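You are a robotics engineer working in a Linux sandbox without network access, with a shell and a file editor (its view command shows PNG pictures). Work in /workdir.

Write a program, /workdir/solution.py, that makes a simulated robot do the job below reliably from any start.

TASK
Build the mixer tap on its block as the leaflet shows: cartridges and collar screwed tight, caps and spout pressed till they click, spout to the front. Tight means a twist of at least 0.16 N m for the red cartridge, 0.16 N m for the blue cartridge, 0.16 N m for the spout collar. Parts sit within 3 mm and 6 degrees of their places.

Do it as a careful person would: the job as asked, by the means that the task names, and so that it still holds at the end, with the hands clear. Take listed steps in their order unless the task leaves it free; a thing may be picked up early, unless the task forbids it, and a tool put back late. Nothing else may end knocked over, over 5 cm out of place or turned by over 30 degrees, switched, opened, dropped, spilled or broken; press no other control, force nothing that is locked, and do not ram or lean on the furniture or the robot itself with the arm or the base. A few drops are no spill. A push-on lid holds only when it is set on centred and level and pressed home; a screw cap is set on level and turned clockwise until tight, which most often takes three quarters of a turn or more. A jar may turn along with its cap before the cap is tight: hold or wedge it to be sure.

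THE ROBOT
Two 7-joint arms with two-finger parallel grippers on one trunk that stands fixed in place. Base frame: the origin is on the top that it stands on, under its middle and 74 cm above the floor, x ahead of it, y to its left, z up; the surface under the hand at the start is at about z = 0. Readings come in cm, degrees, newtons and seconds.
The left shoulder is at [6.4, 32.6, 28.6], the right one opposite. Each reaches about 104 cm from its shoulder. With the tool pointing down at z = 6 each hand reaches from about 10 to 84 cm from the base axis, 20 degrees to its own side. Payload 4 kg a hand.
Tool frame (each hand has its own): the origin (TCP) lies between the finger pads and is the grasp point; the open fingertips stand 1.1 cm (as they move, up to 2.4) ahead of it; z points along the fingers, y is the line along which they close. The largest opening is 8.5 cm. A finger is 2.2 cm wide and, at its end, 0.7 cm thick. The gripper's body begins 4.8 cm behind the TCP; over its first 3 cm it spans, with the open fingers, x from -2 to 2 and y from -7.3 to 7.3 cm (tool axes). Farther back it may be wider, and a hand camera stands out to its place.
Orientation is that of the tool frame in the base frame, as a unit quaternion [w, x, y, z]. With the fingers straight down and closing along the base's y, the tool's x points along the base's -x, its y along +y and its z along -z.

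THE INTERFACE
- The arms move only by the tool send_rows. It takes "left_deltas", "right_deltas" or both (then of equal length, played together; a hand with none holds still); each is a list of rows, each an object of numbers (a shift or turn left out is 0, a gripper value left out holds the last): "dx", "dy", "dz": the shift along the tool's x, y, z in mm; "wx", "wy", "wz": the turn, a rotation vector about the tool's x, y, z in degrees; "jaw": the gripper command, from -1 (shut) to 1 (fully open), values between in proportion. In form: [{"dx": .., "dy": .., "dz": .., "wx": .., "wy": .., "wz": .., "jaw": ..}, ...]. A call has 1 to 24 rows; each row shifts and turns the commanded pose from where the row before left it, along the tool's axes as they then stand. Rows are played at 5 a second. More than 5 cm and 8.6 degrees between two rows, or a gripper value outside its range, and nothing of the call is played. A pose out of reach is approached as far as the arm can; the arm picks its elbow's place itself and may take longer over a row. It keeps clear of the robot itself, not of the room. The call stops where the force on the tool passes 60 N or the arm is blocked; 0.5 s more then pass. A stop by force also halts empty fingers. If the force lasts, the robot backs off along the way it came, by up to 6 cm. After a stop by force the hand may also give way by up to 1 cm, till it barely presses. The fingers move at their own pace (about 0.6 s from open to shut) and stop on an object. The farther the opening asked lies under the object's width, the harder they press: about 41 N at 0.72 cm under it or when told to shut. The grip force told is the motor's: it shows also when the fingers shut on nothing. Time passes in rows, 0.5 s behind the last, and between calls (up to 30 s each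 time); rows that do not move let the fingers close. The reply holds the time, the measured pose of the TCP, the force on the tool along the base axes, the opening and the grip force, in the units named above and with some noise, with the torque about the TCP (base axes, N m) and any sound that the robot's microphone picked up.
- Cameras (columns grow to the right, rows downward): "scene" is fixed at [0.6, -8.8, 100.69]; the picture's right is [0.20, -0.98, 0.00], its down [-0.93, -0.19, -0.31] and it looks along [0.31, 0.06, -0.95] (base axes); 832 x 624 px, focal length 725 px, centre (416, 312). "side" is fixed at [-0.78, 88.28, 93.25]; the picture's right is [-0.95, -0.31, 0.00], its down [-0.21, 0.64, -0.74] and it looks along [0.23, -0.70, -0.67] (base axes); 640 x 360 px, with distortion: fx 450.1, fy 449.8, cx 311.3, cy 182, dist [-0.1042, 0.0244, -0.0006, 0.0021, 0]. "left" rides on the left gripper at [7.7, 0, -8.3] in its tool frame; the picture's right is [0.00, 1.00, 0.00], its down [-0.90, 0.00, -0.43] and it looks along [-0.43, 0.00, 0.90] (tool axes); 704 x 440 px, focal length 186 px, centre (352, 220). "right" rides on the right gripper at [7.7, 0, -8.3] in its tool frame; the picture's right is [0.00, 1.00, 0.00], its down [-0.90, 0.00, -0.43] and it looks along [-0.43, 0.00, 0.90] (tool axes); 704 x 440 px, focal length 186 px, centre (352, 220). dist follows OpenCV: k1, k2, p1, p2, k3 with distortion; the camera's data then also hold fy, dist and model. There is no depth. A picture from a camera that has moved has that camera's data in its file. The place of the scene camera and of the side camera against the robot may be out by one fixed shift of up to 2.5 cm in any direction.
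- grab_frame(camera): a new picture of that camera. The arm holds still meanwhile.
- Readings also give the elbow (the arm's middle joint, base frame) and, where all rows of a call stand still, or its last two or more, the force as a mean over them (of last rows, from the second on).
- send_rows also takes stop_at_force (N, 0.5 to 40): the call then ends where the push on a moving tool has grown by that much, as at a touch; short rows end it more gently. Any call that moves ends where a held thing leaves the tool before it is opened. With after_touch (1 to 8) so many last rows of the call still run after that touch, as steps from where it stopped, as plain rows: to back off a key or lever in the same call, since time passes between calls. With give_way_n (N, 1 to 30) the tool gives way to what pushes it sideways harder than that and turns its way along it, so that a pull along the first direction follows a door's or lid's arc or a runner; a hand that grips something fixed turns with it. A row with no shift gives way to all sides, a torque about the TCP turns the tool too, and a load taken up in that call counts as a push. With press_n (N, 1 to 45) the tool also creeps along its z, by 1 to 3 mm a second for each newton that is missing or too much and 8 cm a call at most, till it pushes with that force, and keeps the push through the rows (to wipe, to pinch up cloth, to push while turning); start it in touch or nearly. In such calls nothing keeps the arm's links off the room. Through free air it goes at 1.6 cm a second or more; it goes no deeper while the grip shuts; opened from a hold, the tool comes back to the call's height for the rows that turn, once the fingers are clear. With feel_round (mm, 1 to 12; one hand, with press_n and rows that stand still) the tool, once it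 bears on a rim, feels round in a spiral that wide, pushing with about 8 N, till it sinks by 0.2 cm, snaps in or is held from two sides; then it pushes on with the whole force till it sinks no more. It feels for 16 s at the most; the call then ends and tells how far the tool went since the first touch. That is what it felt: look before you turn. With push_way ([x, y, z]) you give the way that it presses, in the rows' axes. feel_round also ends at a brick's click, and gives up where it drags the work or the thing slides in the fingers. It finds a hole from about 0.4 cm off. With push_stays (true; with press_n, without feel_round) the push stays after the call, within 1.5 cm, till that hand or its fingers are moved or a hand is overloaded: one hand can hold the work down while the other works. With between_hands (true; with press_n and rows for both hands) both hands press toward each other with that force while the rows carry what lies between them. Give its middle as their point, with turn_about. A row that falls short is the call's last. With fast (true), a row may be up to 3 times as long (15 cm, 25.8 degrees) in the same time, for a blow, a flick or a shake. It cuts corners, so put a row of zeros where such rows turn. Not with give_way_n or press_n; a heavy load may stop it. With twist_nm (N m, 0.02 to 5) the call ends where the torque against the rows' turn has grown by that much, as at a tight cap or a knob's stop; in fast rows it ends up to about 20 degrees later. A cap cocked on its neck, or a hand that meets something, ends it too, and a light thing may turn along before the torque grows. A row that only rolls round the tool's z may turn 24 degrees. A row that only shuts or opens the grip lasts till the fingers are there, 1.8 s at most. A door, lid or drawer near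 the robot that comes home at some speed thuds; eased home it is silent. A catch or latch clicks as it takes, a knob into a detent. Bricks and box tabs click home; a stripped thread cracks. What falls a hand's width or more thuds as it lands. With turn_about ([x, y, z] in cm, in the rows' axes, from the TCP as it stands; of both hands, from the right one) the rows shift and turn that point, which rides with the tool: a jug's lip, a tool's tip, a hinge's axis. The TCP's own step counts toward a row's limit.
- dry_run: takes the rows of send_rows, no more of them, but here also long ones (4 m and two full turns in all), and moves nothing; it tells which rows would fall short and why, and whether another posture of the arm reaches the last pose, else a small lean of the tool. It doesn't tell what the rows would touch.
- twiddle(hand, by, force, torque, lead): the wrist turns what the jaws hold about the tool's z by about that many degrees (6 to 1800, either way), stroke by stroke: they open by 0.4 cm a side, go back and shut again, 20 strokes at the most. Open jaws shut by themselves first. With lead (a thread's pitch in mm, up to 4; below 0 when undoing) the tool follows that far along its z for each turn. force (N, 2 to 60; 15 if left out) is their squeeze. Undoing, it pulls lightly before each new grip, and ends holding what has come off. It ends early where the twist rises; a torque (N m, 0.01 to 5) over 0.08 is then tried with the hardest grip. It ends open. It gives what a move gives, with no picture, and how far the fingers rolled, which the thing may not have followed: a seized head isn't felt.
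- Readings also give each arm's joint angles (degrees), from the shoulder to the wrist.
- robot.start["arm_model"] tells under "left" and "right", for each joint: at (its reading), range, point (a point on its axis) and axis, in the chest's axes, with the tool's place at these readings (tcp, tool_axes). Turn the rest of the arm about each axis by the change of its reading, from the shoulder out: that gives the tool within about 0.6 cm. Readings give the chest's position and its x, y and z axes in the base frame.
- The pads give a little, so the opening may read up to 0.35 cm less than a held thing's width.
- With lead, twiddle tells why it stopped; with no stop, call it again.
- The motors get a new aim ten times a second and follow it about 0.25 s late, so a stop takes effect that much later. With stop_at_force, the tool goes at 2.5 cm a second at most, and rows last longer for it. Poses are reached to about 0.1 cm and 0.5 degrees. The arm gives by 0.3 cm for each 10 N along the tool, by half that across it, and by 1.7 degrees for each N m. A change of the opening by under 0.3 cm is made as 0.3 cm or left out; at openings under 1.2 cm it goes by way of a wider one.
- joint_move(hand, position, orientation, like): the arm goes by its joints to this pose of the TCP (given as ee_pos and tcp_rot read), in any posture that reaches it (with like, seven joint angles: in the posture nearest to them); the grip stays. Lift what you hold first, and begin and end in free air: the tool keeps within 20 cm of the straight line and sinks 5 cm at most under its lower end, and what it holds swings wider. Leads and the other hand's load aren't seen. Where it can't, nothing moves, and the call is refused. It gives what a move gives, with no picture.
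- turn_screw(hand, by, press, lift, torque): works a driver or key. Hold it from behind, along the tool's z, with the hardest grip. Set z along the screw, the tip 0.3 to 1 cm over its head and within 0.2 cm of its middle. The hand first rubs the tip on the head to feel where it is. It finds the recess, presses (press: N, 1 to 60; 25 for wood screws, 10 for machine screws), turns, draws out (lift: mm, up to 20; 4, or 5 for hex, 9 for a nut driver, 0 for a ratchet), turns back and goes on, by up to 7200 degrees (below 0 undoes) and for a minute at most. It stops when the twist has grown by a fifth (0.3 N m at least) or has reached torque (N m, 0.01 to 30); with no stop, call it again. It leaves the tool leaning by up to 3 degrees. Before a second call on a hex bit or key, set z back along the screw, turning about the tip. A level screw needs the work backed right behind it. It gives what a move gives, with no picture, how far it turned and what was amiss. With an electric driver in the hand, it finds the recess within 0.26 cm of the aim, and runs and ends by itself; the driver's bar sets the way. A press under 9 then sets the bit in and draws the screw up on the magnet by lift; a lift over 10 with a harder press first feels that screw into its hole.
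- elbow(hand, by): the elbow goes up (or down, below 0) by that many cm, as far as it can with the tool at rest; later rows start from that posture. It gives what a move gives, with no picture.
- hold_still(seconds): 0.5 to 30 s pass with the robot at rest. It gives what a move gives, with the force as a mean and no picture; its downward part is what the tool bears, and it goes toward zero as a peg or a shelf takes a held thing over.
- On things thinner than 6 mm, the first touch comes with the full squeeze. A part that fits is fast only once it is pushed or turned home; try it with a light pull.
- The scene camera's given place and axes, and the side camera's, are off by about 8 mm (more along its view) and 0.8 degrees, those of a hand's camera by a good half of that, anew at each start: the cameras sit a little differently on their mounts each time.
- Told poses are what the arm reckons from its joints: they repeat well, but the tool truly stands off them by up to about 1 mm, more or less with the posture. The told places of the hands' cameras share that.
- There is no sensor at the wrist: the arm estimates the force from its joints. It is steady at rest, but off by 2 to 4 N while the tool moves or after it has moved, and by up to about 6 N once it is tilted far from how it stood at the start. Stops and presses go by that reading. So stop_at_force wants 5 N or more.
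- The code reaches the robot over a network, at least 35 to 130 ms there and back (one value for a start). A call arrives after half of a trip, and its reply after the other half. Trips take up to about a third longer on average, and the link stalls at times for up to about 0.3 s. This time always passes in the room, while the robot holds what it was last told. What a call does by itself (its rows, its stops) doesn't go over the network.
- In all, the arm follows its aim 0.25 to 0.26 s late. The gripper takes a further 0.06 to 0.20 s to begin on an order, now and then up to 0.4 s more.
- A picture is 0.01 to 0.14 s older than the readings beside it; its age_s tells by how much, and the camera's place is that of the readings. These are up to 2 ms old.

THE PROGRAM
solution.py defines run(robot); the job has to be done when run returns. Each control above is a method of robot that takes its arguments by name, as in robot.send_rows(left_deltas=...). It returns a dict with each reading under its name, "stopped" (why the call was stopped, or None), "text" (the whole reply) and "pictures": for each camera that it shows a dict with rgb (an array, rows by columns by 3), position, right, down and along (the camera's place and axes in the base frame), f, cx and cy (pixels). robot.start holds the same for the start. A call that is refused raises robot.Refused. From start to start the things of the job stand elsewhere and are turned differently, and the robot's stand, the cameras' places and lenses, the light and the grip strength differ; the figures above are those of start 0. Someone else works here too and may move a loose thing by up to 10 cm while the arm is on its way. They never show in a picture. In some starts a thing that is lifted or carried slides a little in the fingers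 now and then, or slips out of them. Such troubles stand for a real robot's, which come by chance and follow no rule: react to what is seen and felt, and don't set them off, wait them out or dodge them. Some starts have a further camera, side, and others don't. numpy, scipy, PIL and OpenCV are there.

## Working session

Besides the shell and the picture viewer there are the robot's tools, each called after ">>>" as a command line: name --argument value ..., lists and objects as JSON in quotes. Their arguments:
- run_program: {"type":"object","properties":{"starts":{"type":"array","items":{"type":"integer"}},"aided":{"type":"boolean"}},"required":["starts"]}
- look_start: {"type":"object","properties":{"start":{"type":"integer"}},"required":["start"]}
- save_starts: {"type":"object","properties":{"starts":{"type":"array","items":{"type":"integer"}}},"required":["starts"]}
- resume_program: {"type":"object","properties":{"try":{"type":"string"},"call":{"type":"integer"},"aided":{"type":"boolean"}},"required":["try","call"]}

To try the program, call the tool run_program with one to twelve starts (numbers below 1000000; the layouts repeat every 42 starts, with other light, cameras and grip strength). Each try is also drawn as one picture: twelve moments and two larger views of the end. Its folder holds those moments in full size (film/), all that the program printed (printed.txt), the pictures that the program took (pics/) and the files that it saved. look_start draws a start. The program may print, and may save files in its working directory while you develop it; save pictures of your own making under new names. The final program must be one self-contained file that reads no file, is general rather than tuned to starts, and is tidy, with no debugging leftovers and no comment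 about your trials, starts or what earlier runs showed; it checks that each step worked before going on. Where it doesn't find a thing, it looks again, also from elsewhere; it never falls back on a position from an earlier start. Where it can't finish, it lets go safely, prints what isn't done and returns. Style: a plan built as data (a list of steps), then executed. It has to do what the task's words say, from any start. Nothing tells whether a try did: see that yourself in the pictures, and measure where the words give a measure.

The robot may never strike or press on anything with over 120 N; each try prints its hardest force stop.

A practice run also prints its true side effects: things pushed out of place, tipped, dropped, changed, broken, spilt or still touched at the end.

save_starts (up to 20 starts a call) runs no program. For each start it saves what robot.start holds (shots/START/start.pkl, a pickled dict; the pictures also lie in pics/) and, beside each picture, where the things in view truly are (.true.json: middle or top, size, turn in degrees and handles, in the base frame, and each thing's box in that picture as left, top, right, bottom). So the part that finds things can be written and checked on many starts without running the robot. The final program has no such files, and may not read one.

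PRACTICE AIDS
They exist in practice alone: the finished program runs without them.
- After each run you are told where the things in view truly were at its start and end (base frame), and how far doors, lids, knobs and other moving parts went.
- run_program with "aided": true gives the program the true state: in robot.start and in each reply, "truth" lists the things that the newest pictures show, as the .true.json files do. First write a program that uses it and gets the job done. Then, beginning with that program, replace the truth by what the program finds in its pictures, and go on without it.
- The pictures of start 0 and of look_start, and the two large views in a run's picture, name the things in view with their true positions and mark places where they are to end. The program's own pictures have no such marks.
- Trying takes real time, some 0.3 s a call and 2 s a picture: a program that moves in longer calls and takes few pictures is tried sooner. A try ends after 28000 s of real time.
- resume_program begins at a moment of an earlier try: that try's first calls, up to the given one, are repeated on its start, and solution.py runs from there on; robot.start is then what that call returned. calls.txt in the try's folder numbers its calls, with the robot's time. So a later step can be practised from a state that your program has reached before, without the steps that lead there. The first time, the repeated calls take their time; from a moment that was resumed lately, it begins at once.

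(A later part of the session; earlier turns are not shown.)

```bash
cd /workdir && cat src/i_handle.py; wc -l src/*.py
```

```text
# ----------------------------------------------------------------------------------------------
# Taking parts up and setting them down
# ----------------------------------------------------------------------------------------------

def take(bench, part, grip):
    arm, kind = grip.arm, part.kind
    bench.grips_tried.append(grip.tool)
    bench.go(arm, grip.tool.shifted(grip.way))
    arm.jaws(grip.opening)
    shift, clear = sighted(kind, part.pose, arm.look(), near(backdrop(bench, but=part), part.middle, 12))
    shift = shift * (kind is not SPOUT)
    if clear < 0.12 or norm(shift) > 0.4:
        part.merit = 0.0
        raise Trouble(f"the {kind.name} is not where it was seen")
    grip.tool, part.pose = grip.tool.shifted(0.5 * shift), part.pose.shifted(0.5 * shift)
    if arm.feel(grip.tool, 0.35) and norm(arm.pose.p - grip.tool.p) > 0.15:
        raise Trouble(f"the fingers met something beside the {kind.name}")
    arm.shut_on(kind)
    if not arm.gripping or abs(arm.opening - kind.width) > 0.4:
        arm.jaws(grip.opening)
        raise Trouble(f"the fingers did not shut on the {kind.name}")
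    arm.load, part.held = part, True
    arm.hold = grip.hold.shifted(arm.pose.inverse()(grip.tool.p) * [1, 0, 1])
    unhindered(arm.nudge(max(kind.headroom, 4.5) * unit(grip.way), 1.0))
    if not arm.gripping:
        raise Trouble(f"the {kind.name} has slipped")


def sighted(kind, pose, view, screens):
    """By how much a view shows a part shifted on the level, and how clearly it shows it there."""
    shifts = grid(0.9, 0.07)
    scores = scan(kind.pieces, [view], pose.p[None], pose.R[None], shifts, screens, 0.15)[0]
    shift = shifts[(scores * np.where(norm(shifts) < 0.25, 1.4, 1)).argmax()]
    found = refine(kind.pieces, pose.shifted(shift), [view], (0.2, 0.2, 0, 0, 0, 0), screens, (1.5, 1, 1))
    return found.p - pose.p, agreement(kind.pieces, found, [view], screens)


def foot(arm):
    return (arm.pose @ arm.hold).p[2]


def lower_to(arm, z, slack):
    """Lowers the part till its foot is within the slack of this height; feels for the way where it is held up."""
    arm.feel_down(foot(arm) - z, 0.25)
    for width in (3, 6):
        if foot(arm) > z + slack:
            arm.press(8, 2, feel_round=width)
            arm.feel_down(foot(arm) - z)
    if foot(arm) > z + slack:
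        raise Trouble(f"the {arm.load.kind.name} does not go into its place")


def stem_in(arm, z):
    """Lowers the spout's foot to this height in the mouth under it. The spout swings easily between the fingers,
    so the mouth is sought by light touches along that line."""
    over, across = arm.aim, arm.aim.R[:, 1]
    for y, x in itertools.product((0, 0.25, -0.25), (0, 0.3, -0.3, 0.6, -0.6, 0.9, -0.9, 1.2, -1.2)):
        swung = x * np.cross(across, UP)
        unhindered(arm.home_in(over.shifted(swung + y * across)))
        arm.feel_down(foot(arm) - z + 0.15)
        if foot(arm) < z:
            return arm.nudge(-swung, 0.1, stop_at_force=10)
        arm.rise(over.p[2] - arm.pose.p[2])
    raise Trouble("the spout's stem does not find its way in")


def let_go(arm, pose, fitted=False):
    """Opens the fingers a little and draws them up and off the part, which ends in this pose."""
    part = arm.load
    arm.jaws(max(part.kind.width + 0.8, arm.opening))
    arm.load, part.held, part.pose, part.fitted = None, False, pose, fitted
    if part.kind is SPOUT and arm.aim.axis[2] > -0.9:
        unhindered(arm.nudge(-5 * arm.aim.axis, 1.5))
    arm.rise(part.kind.headroom + 0.3)
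    arm.jaws(NARROW)


def spare_places(bench, part, takers):
    """Free places, other than the part's own, from which one of these arms can take it straight from above; the best first."""
    station = middle_of(bench.mats)
    half = norm(bench.mats[0].p - station.p) + MAT.half[1]
    places = station([[x, y, 0] for x in np.arange(-24, 14, 2.0) for y in np.arange(-half, half, 2.0)])
    solids = [solid for solid in bench.solids(but=part) if not is_ground(solid)]
    room = np.min([solid.distance(places + 1.5 * UP) for solid in solids] + [norm(places - blot) - 2 for blot in bench.blots]
                  + [norm(places - part.middle)], axis=0)
    leeway = np.min([solid.distance(places + 14 * UP) for solid in solids if solid.corners()[:, 2].max() > 13], axis=0)
    edge = np.min([np.abs(replace(slab, low=-50, high=50).distance(places)) for slab in bench.surfaces[:2]], axis=0)
    reach = np.min([np.abs(norm((places - arm.shoulder)[:, :2]) - 45) for arm in takers], axis=0)
    order = np.argsort(reach / 8 - np.minimum(room, 8) - np.minimum(leeway, 16) / 2)
    return [at_height(places[k], bench.floor(places[k])) for k in order if room[k] > 5 and edge[k] > 3.2 and reach[k] < 19]


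def landing(bench, arm, part, hold, places, tilt):
    """The pose of the tool in which a part so held is set down to rest with this tilt at one of the places, or None.
    The spout goes back into its holder."""
    kind, solids = part.kind, bench.solids(arm, but=part)
    if kind is SPOUT:
        tools = [bench.mats[1] @ offset(*HOLDER_PLACE) @ level((0, 0), 180 + spin) @ hold.inverse() for spin in sorted(range(-160, 181, 20), key=abs)]
        return next((tool for tool in tools if all(can_leave(bench, arm, tool.shifted(-back * tool.axis), solids) for back in (0, 5))), None)
    upright = np.degrees(np.arctan2(hold.axis[0], -hold.axis[2]))
    balls = hand_balls(kind.width + 0.8)
    for lean in (tilt,) if tilt else range(0, kind.lean + 1, 10):
        pitch = upright - (np.copysign(lean, upright) if tilt else np.clip(upright, -lean, lean))
        turns = [tool_axes(yaw, pitch) for yaw in range(0, 360, 20)]
        rise = underside(kind, turns[0] @ hold.R) + 0.05
        tools = [Pose(rise * UP - R @ hold(kind.height / 2 * UP), R) for R in turns]
        fall = max(0.1 - (carried(balls, tools[0]) @ [0, 0, 1, -1]).min(), 0)
        if fall > (0.5 if tilt else 0) or abs(pitch) > 72:
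            continue
        tools = [tool.shifted(fall * UP) for tool in tools]
        for place in places[:60:3]:
            room = np.min([hand_gaps(tools, balls, [solid for solid in near(solids, place, 40) if not is_ground(solid)], place + z * UP) for z in (0, 4, 9)], axis=0)
            for k in np.argsort(-np.minimum(room, 4), kind="stable"):
                tool = tools[k].shifted(place)
                if room[k] > 1.5 and can_leave(bench, arm, tool, solids) and hand_gaps([tool], balls, solids)[0] > 0.05:
                    return tool


def set_down(bench, arm, takers):
    """Stands the part in the hand on a spare place, or else lays it there."""
    part, places = arm.load, spare_places(bench, arm.load, takers)
    tool = next(filter(None, (landing(bench, arm, part, arm.hold, places, tilt) for tilt in (0, 90, 180))), None)
    if tool is None:
        raise NoWay(f"there is no place for the {part.kind.name}")
    pose = tool @ arm.hold
    if part.kind is SPOUT:
        bench.go(arm, tool.shifted((HOLDER.high + 2) * UP))
        stem_in(arm, MAT.high + 1.5)
        arm.feel_down(foot(arm) - MAT.high)
        return let_go(arm, pose)
    bench.go(arm, tool.shifted((part.kind.headroom - 1) * UP))
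    arm.feel(tool.shifted(-0.05 * UP), 0.3)
    middle = pose(part.kind.height / 2 * UP)
    part.merit = max(part.merit, 2 * SURE)
    let_go(arm, Pose(at_height(middle, bench.floor(middle)), swing(pose.axis, UP) @ pose.R) if pose.axis[2] > 0.5 else pose)


def best_grip(bench, part, pitches, for_fitting, suits):
    """A grip by the nearest arm that has a good one."""
    grips = []
    for arm in bench.by_distance(part.middle):
        grips += filter(None, [choose_grip(bench, arm, part, pitches, for_fitting, lambda hold: suits(arm, hold))])
        if grips and grips[-1].cost < 1.8:
            break
    return min(grips, key=lambda grip: grip.cost, default=None)


def rearrange(bench, part, takers):
    """Moves a part that lies or stands badly to a spare place, upright if it can; else moves a neighbour away."""
    places = spare_places(bench, part, takers)
    others = [other for other in bench.loose if other is not part and other.kind is not SPOUT and other.merit > FAIR and around(part.middle, 9)(other.middle)]
    for each in [part] + sorted(others, key=lambda other: norm(other.middle - part.middle) / min(other.merit, SURE))[:3]:
        pitches = [pitch for pitch in range(-170, 181, 10) if abs(abs(pitch) - each.tilt) < 46]
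        for tilt in (0, 90, 180)[:sum([each.kind is not SPOUT, each.tilt > 60, each.tilt > 150])]:
            grip = best_grip(bench, each, pitches, False, lambda arm, hold: landing(bench, arm, each, hold, places, tilt))
            if grip:
                take(bench, each, grip)
                return set_down(bench, grip.arm, takers)
    raise Trouble(f"there is no way to take the {part.kind.name}")


def straight_hold(kind):
    _, tool = min(ways_to_hold(kind, (0,), True), key=lambda way: way[0])
    return (level((0, 0), kind.spins[0]) @ tool).inverse()


def fetch(bench, step):
    """Returns the arm that has taken the step's part so that it can fit it."""
    takers = [arm for arm in bench.working if seats(bench, arm, step, straight_hold(step.kind))] or bench.working
    for _ in range(6):
        part = locate(bench, step.kind)
        grip = part.tilt < 3 and best_grip(bench, part, step.pitches, True, lambda arm, hold: seats(bench, arm, step, hold))
        if grip:
            take(bench, part, grip)
            return grip.arm
        rearrange(bench, part, takers)
    raise Trouble(f"the {step.part} can't be taken as it has to be")


def retake(bench, arm, step, z):
    """Takes a part up again that has fallen onto its socket."""
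    hold = straight_hold(step.kind)
    for spin in seats(bench, arm, step, hold)[:1]:
        part = Part(step.kind, step.place(arm, spin, z))
        try:
            take(bench, part, Grip(arm, part.pose @ hold.inverse(), hold, step.kind.width + 1.3, step.kind.headroom * UP, 0))
        finally:
            bench.parts += [part] if part.held else []
    return arm.load is not None
   107 src/a_geom.py
   340 src/b_vision.py
   159 src/c_station.py
   104 src/d_parts.py
   194 src/d_search.py
   192 src/e_arm.py
   115 src/f_room.py
   199 src/g_bench.py
   224 src/g_stock.py
   107 src/h_grip.py
   191 src/i_handle.py
   230 src/j_fit.py
    91 src/k_plan.py
  2253 total
```

```bash
cd /workdir && cat src/a_geom.py src/e_arm.py
```

```text
"""Builds the mixer tap on its block, step by step as the leaflet shows.

Lengths are in cm and angles in degrees, in the robot's base frame unless a name says otherwise.
"""
import itertools
from contextlib import suppress
from dataclasses import dataclass, field, replace

import cv2
import numpy as np
from scipy import ndimage
from scipy.optimize import least_squares
from scipy.spatial.transform import Rotation

cv2.setNumThreads(1)

# ----------------------------------------------------------------------------------------------
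# Geometry
# ----------------------------------------------------------------------------------------------

X, Y, UP = np.eye(3)
DOWN = np.diag([-1.0, 1.0, -1.0])


def unit(v):
    v = np.asarray(v, float)
    return v / np.maximum(np.linalg.norm(v, axis=-1, keepdims=True), 1e-9)


def norm(v):
    return np.linalg.norm(v, axis=-1)


def wrap(angle, period=360.0):
    return (angle + period / 2) % period - period / 2


def turn(axis, angle):
    return cv2.Rodrigues(unit(axis) * np.radians(angle))[0]


def heading(angle):
    return np.array([np.cos(np.radians(angle)), np.sin(np.radians(angle)), 0.0])


def bearing(v):
    return np.degrees(np.arctan2(v[1], v[0]))


def angle_between(a, b):
    return np.degrees(np.arccos(np.clip(unit(a) @ unit(b), -1, 1)))


def swing(a, b):
    """The shortest rotation that takes direction a to direction b."""
    axis = np.cross(unit(a), unit(b))
    if norm(axis) < 1e-9:
        return np.eye(3) if np.dot(a, b) > 0 else turn(np.cross(a, [0.6, 0.48, 0.64]), 180)
    return turn(axis, angle_between(a, b))


def ball_joint(R):
    """The turns about z, y and z that make up a rotation."""
    return bearing(R[:, 2]), np.degrees(np.arccos(min(max(R[2, 2], -1), 1))), bearing([-R[2, 0], R[2, 1]])


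def tool_axes(yaw, pitch=0.0):
    """A tool that points down with level jaws; a positive pitch raises the side with the camera."""
    return turn(UP, yaw) @ DOWN @ turn(Y, pitch)


def at_height(p, z):
    return np.array([p[0], p[1], z], float)


@dataclass
class Pose:
    p: np.ndarray
    R: np.ndarray

    def __call__(self, points):
        return np.asarray(points, float) @ self.R.T + self.p

    def __matmul__(self, other):
        return Pose(self(other.p), self.R @ other.R)

    def inverse(self):
        return Pose(-self.R.T @ self.p, self.R.T)

    def shifted(self, by):
        return Pose(self.p + by, self.R)

    @property
    def axis(self):
        return self.R[:, 2]


class Trouble(Exception):
    """A move or a step did not go as it should."""


class Lost(Trouble):
    """Trying again would not help."""


class NoWay(Trouble):
    """A move was not begun, as no safe way was found for it."""


# ----------------------------------------------------------------------------------------------
# The arms
# ----------------------------------------------------------------------------------------------

WIDEST, NARROW = 8.5, 1.5
GIVE = 0.045                # cm by which the arm gives for each newton


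def unhindered(reply):
    if reply["stopped"]:
        raise Trouble(f"a move was stopped: {reply['stopped']}")


class Link:
    """The robot, with its newest readings and the number of clicks that it has heard."""

    def __init__(self, robot):
        self.robot, self.readings, self.clicks = robot, robot.start, 0

    def call(self, control, **arguments):
        try:
            reply = getattr(self.robot, control)(**arguments)
        except self.robot.Refused as refusal:
            raise NoWay(f"{control} was refused: {refusal}")
        if "left_ee_pos" in reply:
            self.readings = reply
        self.clicks += any(sound in reply["text"].partition("heard")[2] for sound in ("snap", "click"))
        return reply


class Arm:
    UPPER, FORE, HAND = 42.07, 31.44, 30.95
    LIMITS = np.array([170, 120, 170, 144.2, 170, 113, 168])

    def __init__(self, link, side):
        self.link, self.side = link, side
        model = link.readings["arm_model"][side]
        self.shoulder = at_height(model["point"][0], 0) + link.readings["chest position"]
        sign = np.sign(model["axis"][0][2])
        self.signs = np.array([sign, 1, -sign, 1, -sign, 1, -sign])
        self.aim = self.pose
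        self.mount = self.block = self.load = self.hold = None

    def read(self, name):
        return np.array(self.link.readings[f"{self.side}_{name}"], float)

    @property
    def pose(self):
        return Pose(self.read("ee_pos"), Rotation.from_quat(np.roll(self.read("tcp_rot"), -1)).as_matrix())

    @property
    def opening(self):
        return float(self.read("opening"))

    @property
    def gripping(self):
        return self.read("grasp_force") > 3.5

    @property
    def angles(self):
        return self.read("joint angles") * self.signs

    def posture(self, pose):
        """The joint angles that reach a pose with the elbow on top, or a little aside where the hand can't roll
        far enough; None if it is out of reach."""
        wrist = pose.p - self.HAND * pose.axis - self.shoulder
        bend = (wrist @ wrist - self.UPPER ** 2 - self.FORE ** 2) / (2 * self.UPPER * self.FORE)
        if abs(bend) > 0.93 or norm(wrist[:2]) < 9:
            return None
        elbow = np.degrees(np.arccos(bend))
        lean = angle_between(wrist, UP) - bearing(self.UPPER * X + self.FORE * heading(elbow))
        for swivel in (0, 18, -18):
            upper = turn(wrist, swivel) @ turn(UP, bearing(wrist)) @ turn(Y, lean)
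            angles = np.array([*(ball_joint(upper) if swivel else (bearing(wrist), lean, 0)), elbow,
                               *ball_joint((upper @ turn(Y, elbow)).T @ pose.R @ turn(UP, 180))])
            within = np.abs(angles) < self.LIMITS
            if not within[:6].all() or angles[5] < 8:
                break
            if within[6]:
                return angles
        return None

    def skeleton(self, angles):
        """The elbow, the wrist and the tool's pose for these joint angles."""
        frames = list(itertools.accumulate((turn((UP, Y)[k % 2], a) for k, a in enumerate(angles)), np.matmul))
        elbow = self.shoulder + self.UPPER * frames[1][:, 2]
        wrist = elbow + self.FORE * frames[3][:, 2]
        return elbow, wrist, Pose(wrist + self.HAND * frames[6][:, 2], frames[6] @ turn(UP, 180))

    def finish(self, reply, goal=None):
        self.aim = self.pose if reply["stopped"] or goal is None or norm(goal.p - self.pose.p) > 0.4 else goal
        if self.load and "left the tool" in (reply["stopped"] or ""):
            raise Trouble(f"the {self.load.kind.name} has slipped")
        return reply

    def swing_to(self, goal, angles=None):
        """Goes by the joints, to end near these angles or else with the elbow on top. A wide swing, which the robot
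        would cut short, is made in parts, and so is one that it refuses."""
        angles = self.posture(goal) if angles is None else angles
        midway = (self.angles + angles) / 2
        between = self.skeleton(midway)[2]
        if norm(between.p - (self.pose.p + goal.p) / 2) < 11:
            try:
                return self.finish(self.link.call("joint_move", hand=self.side, position=goal.p.tolist(), like=(angles * self.signs).tolist(),
                                                  orientation=np.roll(Rotation.from_matrix(goal.R).as_quat(), 1).tolist()), goal)
            except NoWay:
                if np.abs(angles - self.angles).max() < 20:
                    raise
        unhindered(self.swing_to(between, midway))
        return self.swing_to(goal, angles)

    def rows(self, poses):
        rows = []
        for a, b in zip([self.aim, *poses], poses):
            step = a.inverse() @ b
            values = (*(10 * step.p), *np.degrees(cv2.Rodrigues(step.R)[0].ravel()))
            rows.append(dict(zip(("dx", "dy", "dz", "wx", "wy", "wz"), map(float, values))))
        return rows

    def line(self, goal, step=4.5):
        spin = cv2.Rodrigues(goal.R @ self.aim.R.T)[0]
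        count = int(max(1, np.ceil(norm(goal.p - self.aim.p) / step), np.ceil(np.degrees(norm(spin.ravel())) / 8.2)))
        return [Pose(self.aim.p + (goal.p - self.aim.p) * t, cv2.Rodrigues(spin * t)[0] @ self.aim.R)
                for t in np.arange(1, count + 1) / count]

    def send(self, rows, goal, **options):
        for k in range(0, len(rows), 24):
            reply = self.link.call("send_rows", **{f"{self.side}_deltas": rows[k:k + 24]}, **options)
            if reply["stopped"]:
                break
        return self.finish(reply, goal)

    def glide(self, goal, step=4.5, **options):
        """Goes in a straight line."""
        return self.send(self.rows(self.line(goal, step)), goal, **options)

    def home_in(self, goal, within=0.04):
        """Goes in a straight line, and then makes up for what the readings say is still missing sideways."""
        reply = self.glide(goal, 0.5, stop_at_force=14)
        for _ in range(4):
            miss = at_height(goal.p - self.pose.p, 0)
            if reply["stopped"] or norm(miss) < within:
                break
            reply = self.nudge(0.55 * miss)
        return reply

    def nudge(self, by, step=4.5, **options):
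        return self.glide(self.aim.shifted(by), step, **options)

    def roll(self, by):
        count = 1 + int(abs(by) / 13)
        return self.send([{"wz": by / count}] * count, self.aim @ level((0, 0), by))

    def rise(self, by):
        """Goes straight up. Fingers that come off a thing they have pressed on may stop the first move."""
        goal = Pose(at_height(self.aim.p, self.pose.p[2] + by), self.aim.R)
        if self.glide(goal, 1.5)["stopped"]:
            unhindered(self.glide(goal, 1.5))

    def feel(self, goal, step=0.2):
        """Goes gently in a straight line, and tells whether it met something. A touch counts once it repeats."""
        touched = np.full(3, np.inf)
        while self.glide(goal, step, stop_at_force=7)["stopped"]:
            if norm(self.pose.p - goal.p) > norm(touched - goal.p) - 0.12:
                return True
            touched, step = self.pose.p, min(step, 0.2)
        return False

    def feel_down(self, by, step=0.2):
        return self.feel(Pose(at_height(self.aim.p, self.pose.p[2] - by), self.aim.R), step)

    def press(self, force, rows=6, way=-UP, **options):
        reply = self.send([{}] * rows, None, press_n=min(force, 45), push_way=(way @ self.aim.R).tolist(), **options)
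        if not reply["stopped"] and force > 45:
            reply = self.send(self.rows([self.aim.shifted(GIVE * (force - 45) * way)]) + [{}] * rows, None)
        if not reply["stopped"]:
            self.aim = self.aim.shifted(GIVE * max(self.read("contact_force")[2], 0) * way)

    def jaws(self, opening):
        self.link.call("send_rows", **{f"{self.side}_deltas": [{"jaw": float(np.clip(2 * opening / WIDEST - 1, -1, 1))}]})

    def shut_on(self, kind):
        """Fingers that start late get the order twice."""
        for _ in range(2):
            if not self.gripping:
                self.jaws(kind.width - kind.squeeze)

    def look(self):
        picture = self.link.call("grab_frame", camera=self.side)["pictures"][self.side]
        return View(picture, self.pose, self.opening, self.mount)
```

```bash
cd /workdir && cat src/b_vision.py src/d_parts.py
```

```text
# ----------------------------------------------------------------------------------------------
# Pictures, and the outlines that shapes make in them
# ----------------------------------------------------------------------------------------------

def sample(image, uv):
    """Interpolated image values at the pixel positions uv[..., 2]; zero outside the image."""
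    flat = np.asarray(uv, np.float32).reshape(-1, 2)
    count = len(flat)
    flat = np.pad(flat, ((0, -count % 512 or 512 * (count == 0)), (0, 0))).reshape(-1, 512, 2)
    values = cv2.remap(image, flat, None, cv2.INTER_LINEAR, borderMode=cv2.BORDER_CONSTANT, borderValue=0)
    return values.reshape(-1, *image.shape[2:])[:count].reshape(np.shape(uv)[:-1] + image.shape[2:])


class View:
    """One picture with its camera. A hand camera's view also knows its tool and where the fingers are."""

    def __init__(self, picture, tool=None, opening=None, mount=None):
        self.rgb = np.asarray(picture["rgb"], np.uint8)[..., :3]
        axes = np.column_stack([picture[k] for k in ("right", "down", "along")]).astype(float)
        self.told = Pose(np.array(picture["position"], float), Rotation.from_matrix(axes).as_matrix())
        self.focal = np.array([picture["f"], picture.get("fy", picture["f"])], float)
        self.centre = np.array([picture["cx"], picture["cy"]], float) - 0.5
        self.dist = picture.get("dist")
        self.tool, self.opening = tool, opening
        self.remount(mount)
        self.free = np.ones(self.rgb.shape[:2], np.uint8)
        self.free[:2] = self.free[-2:] = self.free[:, :2] = self.free[:, -2:] = 0
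        if tool is not None:
            for corners in hand_boxes(opening):
                self.hide(tool(corners), 2 if mount else 8)
        self.brightness = np.percentile(self.tone().mean(-1)[self.free > 0], 75)
        self._edges = None

    def remount(self, mount):
        self.pose = self.told @ mount if mount else self.told
        self.eye = self.pose.p

    def hull(self, points):
        """The outline in the picture of the points' convex hull, as far as it lies before the camera."""
        depth = (points - self.eye) @ self.pose.axis - 1.0
        before, behind = depth > 0, depth <= 0
        share = (depth[before, None] / (depth[before, None] - depth[behind]))[..., None]
        cuts = points[before, None] * (1 - share) + points[behind] * share
        uv = self.project(np.vstack([points[before], cuts.reshape(-1, 3)])) if before.any() else np.full((1, 2), -50)
        return cv2.convexHull(uv.round().astype(np.int32))

    def hide(self, points, margin=1):
        """Marks the convex hull of the points as covering whatever lies behind it."""
        hull = self.hull(points)
        cv2.fillConvexPoly(self.free, hull, 0)
        cv2.polylines(self.free, [hull], True, 0, 2 * margin - 1)

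    def discount(self, slab):
        """Wipes out the edges of a slab whose place is known."""
        keep = np.ones_like(self.free)
        for z in (slab.low, slab.high):
            cv2.polylines(keep, [self.hull(replace(slab, low=z, high=z).corners())], True, 0, 2)
        self._edges = self.edges * keep[..., None]

    def project(self, points):
        local = (np.asarray(points, float) - self.eye) @ self.pose.R
        ab = local[..., :2] / np.maximum(local[..., 2:], 1e-2)
        if self.dist is not None:
            k1, k2, p1, p2, k3 = self.dist
            a, b = np.clip(ab[..., 0], -1.3, 1.3), np.clip(ab[..., 1], -1.3, 1.3)
            r = a * a + b * b
            s = 1 + r * (k1 + r * (k2 + r * k3))
            ab = np.stack([a * s + 2 * p1 * a * b + p2 * (r + 2 * a * a), b * s + 2 * p2 * a * b + p1 * (r + 2 * b * b)], -1)
        return ab * self.focal + self.centre

    def sees(self, points):
        return sample(self.free, self.project(points)) > 0

    def tone(self):
        """Log colour, so that contrast does not depend on the brightness."""
        return np.log(self.rgb.astype(np.float32) + 14)

    def colour(self, points):
        return sample(self.rgb, self.project(points)).astype(float)

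    @property
    def edges(self):
        """Per pixel: the edge's doubled direction as cosine and sine, near 1 on the crest of any clear edge,
        and the same scaled by the contrast."""
        if self._edges is None:
            tone = cv2.GaussianBlur(self.tone(), (0, 0), 0.7)
            gx, gy = (cv2.Scharr(tone, cv2.CV_32F, *order, scale=1 / 32) for order in ((1, 0), (0, 1)))
            xx, yy, xy = (cv2.transform(a * b, np.ones((1, 3)) / 3) for a, b in ((gx, gx), (gy, gy), (gx, gy)))
            power = xx + yy
            floor = 5 * np.median(power[::4, ::4]) + 0.012 ** 2
            crest = cv2.dilate(power, np.ones((3, 3), np.uint8)) + floor
            self._edges = np.dstack([(xx - yy) / crest, 2 * xy / crest, xx - yy, 2 * xy])
        return self._edges


@dataclass
class Tube:
    """A round piece of a shape, along the z axis of its frame. Its rims name the ends that show as edges.
    A mirror's outline shows less than that of a painted piece, and least where it stands upright."""
    radius: float
    low: float
    high: float
    bore: float = 0.0
    rims: str = "low high"
    frame: Pose = field(default_factory=lambda: offset(0))
    shows: float = 1.0
    crown: float = 0.0    # the share by which a rounded top makes it look longer from the side

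    def outline(self, eyes, spacing):
        """Points and tangents of the rims and of the two side lines, for each eye."""
        points, tangents = [], []
        for end in self.rims.split():
            for r in filter(None, (self.radius, self.bore)):
                a = np.linspace(0, 2 * np.pi, max(8, int(2 * np.pi * r / spacing)), endpoint=False)
                ring = np.stack([r * np.cos(a), r * np.sin(a), np.full_like(a, getattr(self, end))], -1)
                points.append(np.broadcast_to(ring, (len(eyes), *ring.shape)))
                tangents.append(np.broadcast_to(np.stack([-np.sin(a), np.cos(a), 0 * a], -1), points[-1].shape))
        local = self.frame.inverse()(eyes)
        spread = np.arccos(np.clip(self.radius / np.maximum(norm(local[:, :2]), 1e-6), 0, 1))
        count = max(1, int((self.high - self.low) / spacing))
        z = self.low + (np.arange(count) + 0.5) / count * (self.high - self.low)
        for side in (-1, 1):
            a = (np.arctan2(local[:, 1], local[:, 0]) + side * spread)[:, None]
            points.append(np.stack(np.broadcast_arrays(self.radius * np.cos(a), self.radius * np.sin(a), z), -1))
            tangents.append(np.broadcast_to(UP, points[-1].shape))
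        stretch = 1 + self.crown * (1 - np.abs(unit(local)[:, None, 2:])) * UP
        return self.frame(stretch * np.concatenate(points, 1)), np.concatenate(tangents, 1) @ self.frame.R.T

    def blocks(self, points, eyes, skin=0.02):
        """Whether the sight lines from the points to the eyes pass through the tube."""
        back = self.frame.inverse()
        p = back(points)
        d = back(eyes) - p
        dz = np.where(np.abs(d[..., 2]) < 1e-6, 1e-6, d[..., 2])
        ta, tb = (self.low + skin - p[..., 2]) / dz, (self.high - skin - p[..., 2]) / dz
        t0, t1 = np.maximum(np.minimum(ta, tb), 0), np.minimum(np.maximum(ta, tb), 1)
        a = d[..., 0] ** 2 + d[..., 1] ** 2 + 1e-9
        b = p[..., 0] * d[..., 0] + p[..., 1] * d[..., 1]
        c = p[..., 0] ** 2 + p[..., 1] ** 2
        nearest, first, last = (c + t * (2 * b + a * t) for t in (np.minimum(np.maximum(-b / a, t0), t1), t0, t1))
        hit = (t1 > t0) & (nearest < (self.radius - skin) ** 2)
        return hit & (np.maximum(first, last) > (self.bore + skin) ** 2) if self.bore else hit

    def corners(self):
        return self.frame([self.radius * heading(a) + z * UP for a in range(0, 360, 30) for z in (self.low, self.high)])

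    def distance(self, points):
        p = (points - self.frame.p) @ self.frame.R
        return outside(norm(p[..., :2]) - self.radius, np.maximum(self.low - p[..., 2], p[..., 2] - self.high))


@dataclass
class Slab:
    """A box whose top face gives its outline."""
    half: tuple
    low: float
    high: float
    frame: Pose = field(default_factory=lambda: offset(0))
    shows: float = 1.0

    def outline(self, eyes, spacing):
        points, tangents = [], []
        for k, side in itertools.product((0, 1), (-1, 1)):
            along = np.arange(0.3 - self.half[k], self.half[k] - 0.29, 3 * spacing)
            line = np.outer(along, np.eye(3)[k]) + side * self.half[1 - k] * np.eye(3)[1 - k]
            facing = side * self.frame.inverse()(eyes)[:, 1 - k] > self.half[1 - k]
            points.append(line + np.where(facing, self.low, self.high)[:, None, None] * UP)
            tangents.append(np.broadcast_to(np.eye(3)[k], points[-1].shape))
        return self.frame(np.concatenate(points, 1)), np.concatenate(tangents, 1) @ self.frame.R.T

    def blocks(self, points, eyes, skin=0.03):
        back = self.frame.inverse()
        p = back(points)
        d = back(eyes) - p
        d = np.where(np.abs(d) < 1e-6, 1e-6, d)
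        ta = (np.array([-self.half[0], -self.half[1], self.low]) + skin - p) / d
        tb = (np.array([self.half[0], self.half[1], self.high]) - skin - p) / d
        return (np.minimum(np.maximum(ta, tb).min(-1), 1) > np.maximum(np.minimum(ta, tb).max(-1), 0)) & (self.high > self.low)

    def corners(self):
        return self.frame(list(itertools.product(*((-half, half) for half in self.half), (self.low, self.high))))

    def distance(self, points):
        x, y, z = np.moveaxis((points - self.frame.p) @ self.frame.R, -1, 0)
        return outside(outside(np.abs(x) - self.half[0], np.abs(y) - self.half[1]), np.maximum(self.low - z, z - self.high))


def outside(a, b):
    """The signed distance from a solid, given those from two of its bounds that meet squarely."""
    return np.hypot(np.maximum(a, 0), np.maximum(b, 0)) + np.minimum(np.maximum(a, b), 0)


def offset(x, y=0.0, z=0.0):
    return Pose(np.array([x, y, z], float), np.eye(3))


def rod(a, b, radius, rims="", shows=1.0):
    way = np.subtract(b, a)
    return Tube(radius, 0.0, norm(way), 0.0, rims, Pose(np.array(a, float), swing(UP, way)), shows)


def placed(pieces, pose):
    return [replace(piece, frame=pose @ piece.frame) for piece in pieces]


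def outlines(pieces, view, places, turns, spacing=0.2, screens=()):
    """The outline of a shape for many poses at once: its points in space, the image normals, and which are seen."""
    eyes = np.einsum("hi,hij->hj", view.eye - places, turns)
    points, tangents = zip(*(piece.outline(eyes, spacing) for piece in pieces))
    counts = [each.shape[1] for each in points]
    shows = np.repeat([piece.shows for piece in pieces], counts)
    upright = turns[:, 2] @ np.repeat([piece.frame.axis for piece in pieces], counts, axis=0).T
    points, tangents = np.concatenate(points, 1), np.concatenate(tangents, 1)
    seen = np.ones(points.shape[:2], bool)
    for piece in pieces:
        seen &= ~piece.blocks(points, eyes[:, None])
    points, tangents = points @ turns.transpose(0, 2, 1) + places[:, None], tangents @ turns.transpose(0, 2, 1)
    for piece in screens:
        seen &= ~piece.blocks(points, view.eye)
    uv = view.project(points)
    step = (view.project(points + 0.01 * tangents) - uv) * 100
    weight = seen * norm(step) * norm(points - view.eye) / view.focal[0]
    return points, uv, unit(step[..., ::-1] * [1, -1]), np.minimum(weight, 1.0) * shows ** (3 ** upright)


def doubled(normals):
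    return np.stack([normals[..., 0] ** 2 - normals[..., 1] ** 2, 2 * normals[..., 0] * normals[..., 1]], -1)


def outline(pieces, pose, view, spacing=0.15, screens=()):
    """The seen outline of a shape in one pose."""
    points, uv, normals, weight = (a[0] for a in outlines(pieces, view, pose.p[None], pose.R[None], spacing, screens))
    keep = (weight > 0.05) & (sample(view.free, uv) > 0)
    return points[keep], uv[keep], normals[keep], weight[keep]


def agreement(pieces, pose, views, screens=(), spacing=0.15):
    """How well the outline lies on edges of the pictures, from about 0 to 1."""
    total = count = 0.0
    for view in views:
        _, uv, normals, weight = outline(pieces, pose, view, spacing, screens)
        total += weight @ (sample(view.edges, uv)[:, :2] * doubled(normals)).sum(-1)
        count += weight.sum()
    return total / (count + 3.0)


def edge_offsets(view, uv, normals, reach):
    """For each outline point: how far along its normal the best edge lies, in pixels, and how clear that is."""
    steps = np.arange(-reach - 0.5, reach + 0.6, 0.5)
    found = sample(view.edges, uv[:, None] + steps[:, None] * normals[:, None])
    clear, power = ((found[..., k:k + 2] * doubled(normals)[:, None]).sum(-1) for k in (0, 2))
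    power = np.sqrt(np.maximum(power, 0))
    crest = (power[:, 1:-1] >= power[:, :-2]) & (power[:, 1:-1] > power[:, 2:])
    merit = crest * np.maximum(clear[:, 1:-1], 0) * np.sqrt(power[:, 1:-1]) * np.exp(-(steps[1:-1] / reach) ** 2)
    i, k = np.arange(len(uv)), merit.argmax(1) + 1
    before, at, after = power[i, k - 1], power[i, k], power[i, k + 1]
    shift = 0.25 * (after - before) / np.maximum(2 * at - before - after, 1e-6)
    return steps[k] + np.clip(shift, -0.25, 0.25), np.where(merit[i, k - 1] > 0, np.clip(clear[i, k], 0, 1), 0)


def motion_rows(view, points, uv, normals, pivot):
    """Pixels moved along the normals for each cm of shift and each radian of turn about the pivot."""
    slope = np.stack([((view.project(points + 0.01 * e) - uv) * normals).sum(-1) * 100 for e in np.eye(3)], -1)
    return np.hstack([slope, np.cross(points - pivot, slope)])


def refine(pieces, pose, views, freedom, screens=(), reaches=(2.5, 2, 1.5, 1.5, 1, 1), spacing=0.15):
    """Moves a shape onto the nearest edges. The freedom tells how far it may plausibly shift (cm) and turn (degrees)
    along the base's axes, or lists such ways as rows."""
    ways = np.array(freedom, float)
    ways = (np.diag(ways) if ways.ndim == 1 else ways) * [1, 1, 1, *[np.pi / 180] * 3]
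    gone = np.zeros(len(ways))
    for reach in reaches if views else ():
        rows, offsets, weights = [], [], []
        for view in views:
            points, uv, normals, weight = outline(pieces, pose, view, spacing, screens)
            gap, clear = edge_offsets(view, uv, normals, reach)
            rows.append(motion_rows(view, points, uv, normals, pose.p) @ ways.T)
            offsets.append(gap)
            weights.append(weight * clear)
        A, b, weight = np.vstack(rows), np.concatenate(offsets), np.concatenate(weights)
        step = np.zeros(len(ways))
        for softness in (reach, 0.5 * reach, 0.4 * reach):
            w = weight / (1 + ((b - A @ step) / softness) ** 2)
            step = np.linalg.solve((A.T * w) @ A + np.eye(len(ways)), (A.T * w) @ b - gone)
        gone += step
        move = step @ ways
        pose = Pose(pose.p + move[:3], cv2.Rodrigues(move[3:])[0] @ pose.R)
    return pose


def scan(pieces, views, places, turns, shifts, screens=(), spacing=0.2):
    """The agreement for every pose (place and turn) moved by every shift."""
    total, count = np.zeros((len(turns), len(shifts))), np.full((len(turns), 1), 3.0)
    for view in views:
        _, uv, normals, weight = outlines(pieces, view, places, turns, spacing, screens)
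        weight = weight * (sample(view.free, uv) > 0)
        if not weight.any():
            continue
        middle = places.mean(0)
        moves = view.project(middle + shifts) - view.project(middle)
        pad = np.minimum(np.ceil(np.abs(moves).max(0)), 200).astype(int) + 1
        low = np.floor(uv[weight > 0].min(0)).astype(int)
        size = np.ceil(uv[weight > 0].max(0)).astype(int) - low + 2
        shift = np.float32([[1, 0, pad[0] - low[0]], [0, 1, pad[1] - low[1]]])
        patch, free = (cv2.warpAffine(image, shift, tuple(size + 2 * pad), flags=cv2.INTER_NEAREST) for image in (view.edges, view.free))
        patch = patch[..., :2] * free[..., None]
        for h in np.flatnonzero(weight.any(1)):
            keep = weight[h] > 0
            cells = np.round(uv[h, keep] - low).astype(int)
            stencil = np.zeros((size[1], size[0], 2), np.float32)
            np.add.at(stencil, (cells[:, 1], cells[:, 0]), doubled(normals[h, keep]) * weight[h, keep, None])
            total[h] += sample(cv2.matchTemplate(patch, stencil, cv2.TM_CCORR), moves + pad)
        count += weight.sum(1, keepdims=True)
    return total / count


def grid(reach, step):
    a = np.arange(-reach, reach + step / 2, step)
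    points = np.stack(np.broadcast_arrays(a[:, None], a, 0.0), -1).reshape(-1, 3)
    return points[norm(points) <= reach + 1e-6]


def tip_reach(opening):
    """How far the fingertips stand ahead of the TCP; the fingers swing on links."""
    return np.sqrt(5.75 ** 2 - (opening / 2 - 0.57) ** 2) - 3.3


def hand_boxes(opening):
    """Corners of convex pieces that cover the fingers and the palm, in the tool's frame."""
    half, tip = opening / 2, tip_reach(opening) - 0.3
    pieces = [list(itertools.product((-2.0, 2.0), (-3.8, 3.8), (-4.8, -8.0))), list(itertools.product((-3.6, 3.6), (-2.0, 2.0), (-6.0, -8.0)))]
    for side in (-1, 1):
        pieces.append(list(itertools.product((-1.1, 1.1), (side * half, side * (half + 0.65)), (tip, tip - 3.5))))
        pieces.append(list(itertools.product((-0.75, 0.75), (side * half, side * (half + 1.4)), (tip - 0.6, tip - 4.5))))
        pieces.append(list(itertools.product((-1.95, 1.95), (side * (half + 0.1), side * (half + 3.2)), (tip - 4.2, tip - 5.5)))
                      + list(itertools.product((-1.95, 1.95), (side * 0.6, side * (half / 2 + 5.2)), (-7.5,))))
    return [np.array(piece) for piece in pieces]


# ----------------------------------------------------------------------------------------------
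# The parts. Each shape stands on the origin of its frame.
# ----------------------------------------------------------------------------------------------

ANY = tuple(range(0, 360, 10))
STEM, BEND = 11.0, 5.17     # the length of the spout's stem and the radius of its arch


@dataclass(eq=False)
class Kind:
    name: str
    count: int
    pieces: list
    paint: str            # the colour of its first piece
    height: float
    width: float          # the opening with which the fingers hold it
    band: tuple           # the heights between which they hold it
    reversible: bool = False
    spins: tuple = ANY
    contrast: float = 1.0
    tilts: tuple = (32, 48, 90)     # at which it may lean or lie

    @property
    def round(self):
        return len(self.spins) > 4

    @property
    def squeeze(self):
        """By how much the opening asked lies under its width."""
        return 0.22 * self.width if "seal" in self.name else 0.8

    @property
    def headroom(self):
        """How far the fingers rise from their hold to be clear of it."""
        return max(3.5, self.height - self.band[0] + 1.8)

    @property
    def lean(self):
        """From how far off upright it falls back onto its foot."""
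        return 0 if self.height > 2 else 30 if self.round else 10

    @property
    def radius(self):
        return max(norm(piece.frame(piece.high * UP)[:2]) + piece.radius * abs(piece.frame.axis[2]) for piece in self.pieces)


def spout_pieces(radius=0.92):
    arch = [[BEND - BEND * np.cos(a), 0, STEM + BEND * np.sin(a)] for a in np.linspace(0, np.pi, 11)]
    return [Tube(radius, 3.0, STEM, 0, ""), Tube(radius, 0, 3.0, 0, ""), *(rod(a, b, radius) for a, b in zip(arch, arch[1:])),
            Tube(radius, 9.55, STEM, 0, "", offset(2 * BEND)), Tube(1.08, 8.0, 9.55, 0, "low high", offset(2 * BEND))]


def handle_pieces():
    ways = [heading(a) for a in range(0, 360, 90)]
    return [Tube(1.1, 0, 1.8, 0.4), *(rod(1.1 * way + 0.9 * UP, 2.25 * way + 0.9 * UP, 0.32, "", 0.6) for way in ways),
            *(rod(2.25 * way + 0.9 * UP, 2.72 * way + 0.9 * UP, 0.49, "low high", 0.4) for way in ways)]


FILTER = [Tube(0.94, 0.89, 1.18), Tube(0.94, 0.02, 0.31), Tube(0.85, 0.31, 0.89, 0, "")]
CARTRIDGE = [Tube(1.23, 2.33, 2.86), Tube(0.93, 0, 0.95), Tube(1.51, 0.95, 2.33), Tube(0.36, 2.86, 5.87)]
SHROUD = [Tube(1.8, 5.15, 5.42, 0, "high"), Tube(0.46, 5.58, 5.6, 0, "high"), Tube(2.03, 0.3, 5.15, 0, "", shows=0.45),
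          Tube(2.2, 0, 0.3, 1.8, "low", shows=0.55)]
CAP = [Tube(1.025, 0, 1.0, crown=0.25), Tube(0.43, 0, 0.01, 0, "low")]
COLLAR = [Tube(2.1, 1.4, 1.9, 1.0, "high"), Tube(2.1, 0, 1.4, 1.65, "low", shows=0.5)]
KINDS = {kind.name: kind for kind in (
    Kind("inlet filter", 2, FILTER, "light", 1.2, 1.9, (0.5, 1.2), True, contrast=0.88),
    Kind("valve seal", 2, [Tube(0.94, 0, 0.99, 0.38)], "black", 1.0, 1.9, (0.39, 1.0), True),
    Kind("red cartridge", 1, CARTRIDGE, "red", 5.9, 3.05, (1.1, 2.3), tilts=(14, 90, 107)),
    Kind("blue cartridge", 1, CARTRIDGE, "blue", 5.9, 3.05, (1.1, 2.3), tilts=(14, 90, 107)),
    Kind("chrome shroud", 2, SHROUD, "grey", 5.6, 4.1, (2.6, 5.1), contrast=0.75, tilts=(14, 90)),
    Kind("cross handle", 2, handle_pieces(), "grey", 1.8, 3.35, (0.25, 1.4), True, (45, 135, 225, 315), 0.72, (14, 27)),
    Kind("red index cap", 1, CAP, "red", 1.3, 2.1, (0.3, 1.1)),
    Kind("blue index cap", 1, CAP, "blue", 1.3, 2.1, (0.3, 1.1)),
    Kind("spout seal", 1, [Tube(1.2, 0, 0.99, 0.54)], "orange", 1.0, 2.4, (0.39, 1.0), True),
    Kind("spout bush", 1, [Tube(1.21, 0, 1.59, 0.9)], "light", 1.6, 2.4, (0.7, 1.6), True),
    Kind("spout collar", 1, COLLAR, "grey", 1.9, 4.1, (0.8, 1.9)),
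)}
SPOUT = KINDS["spout"] = Kind("spout", 1, spout_pieces(), "grey", 17.1, 1.85, (10.7, 13.0), False, (0, 180))
FALLEN_SPOUT = replace(SPOUT, band=(8.4, 10.2), spins=(90, 270))
HOLDER, HOLDER_PLACE = Tube(1.35, 0.0, 3.0, 0.95), (11.5, -6.0, MAT.high)
CUPS = [Tube(1.4, 0.0, 0.9, 1.02, frame=offset(-3.5, y, MAT.high)) for y in (-5.5, 5.5)]


@dataclass(eq=False)
class Part:
    kind: Kind
    pose: Pose
    merit: float = 0.0
    held: bool = False
    fitted: bool = False

    @property
    def pieces(self):
        return placed(self.kind.pieces, self.pose)

    @property
    def middle(self):
        return self.pose(self.kind.height / 2 * UP)

    @property
    def tilt(self):
        return angle_between(self.pose.axis, UP)
```

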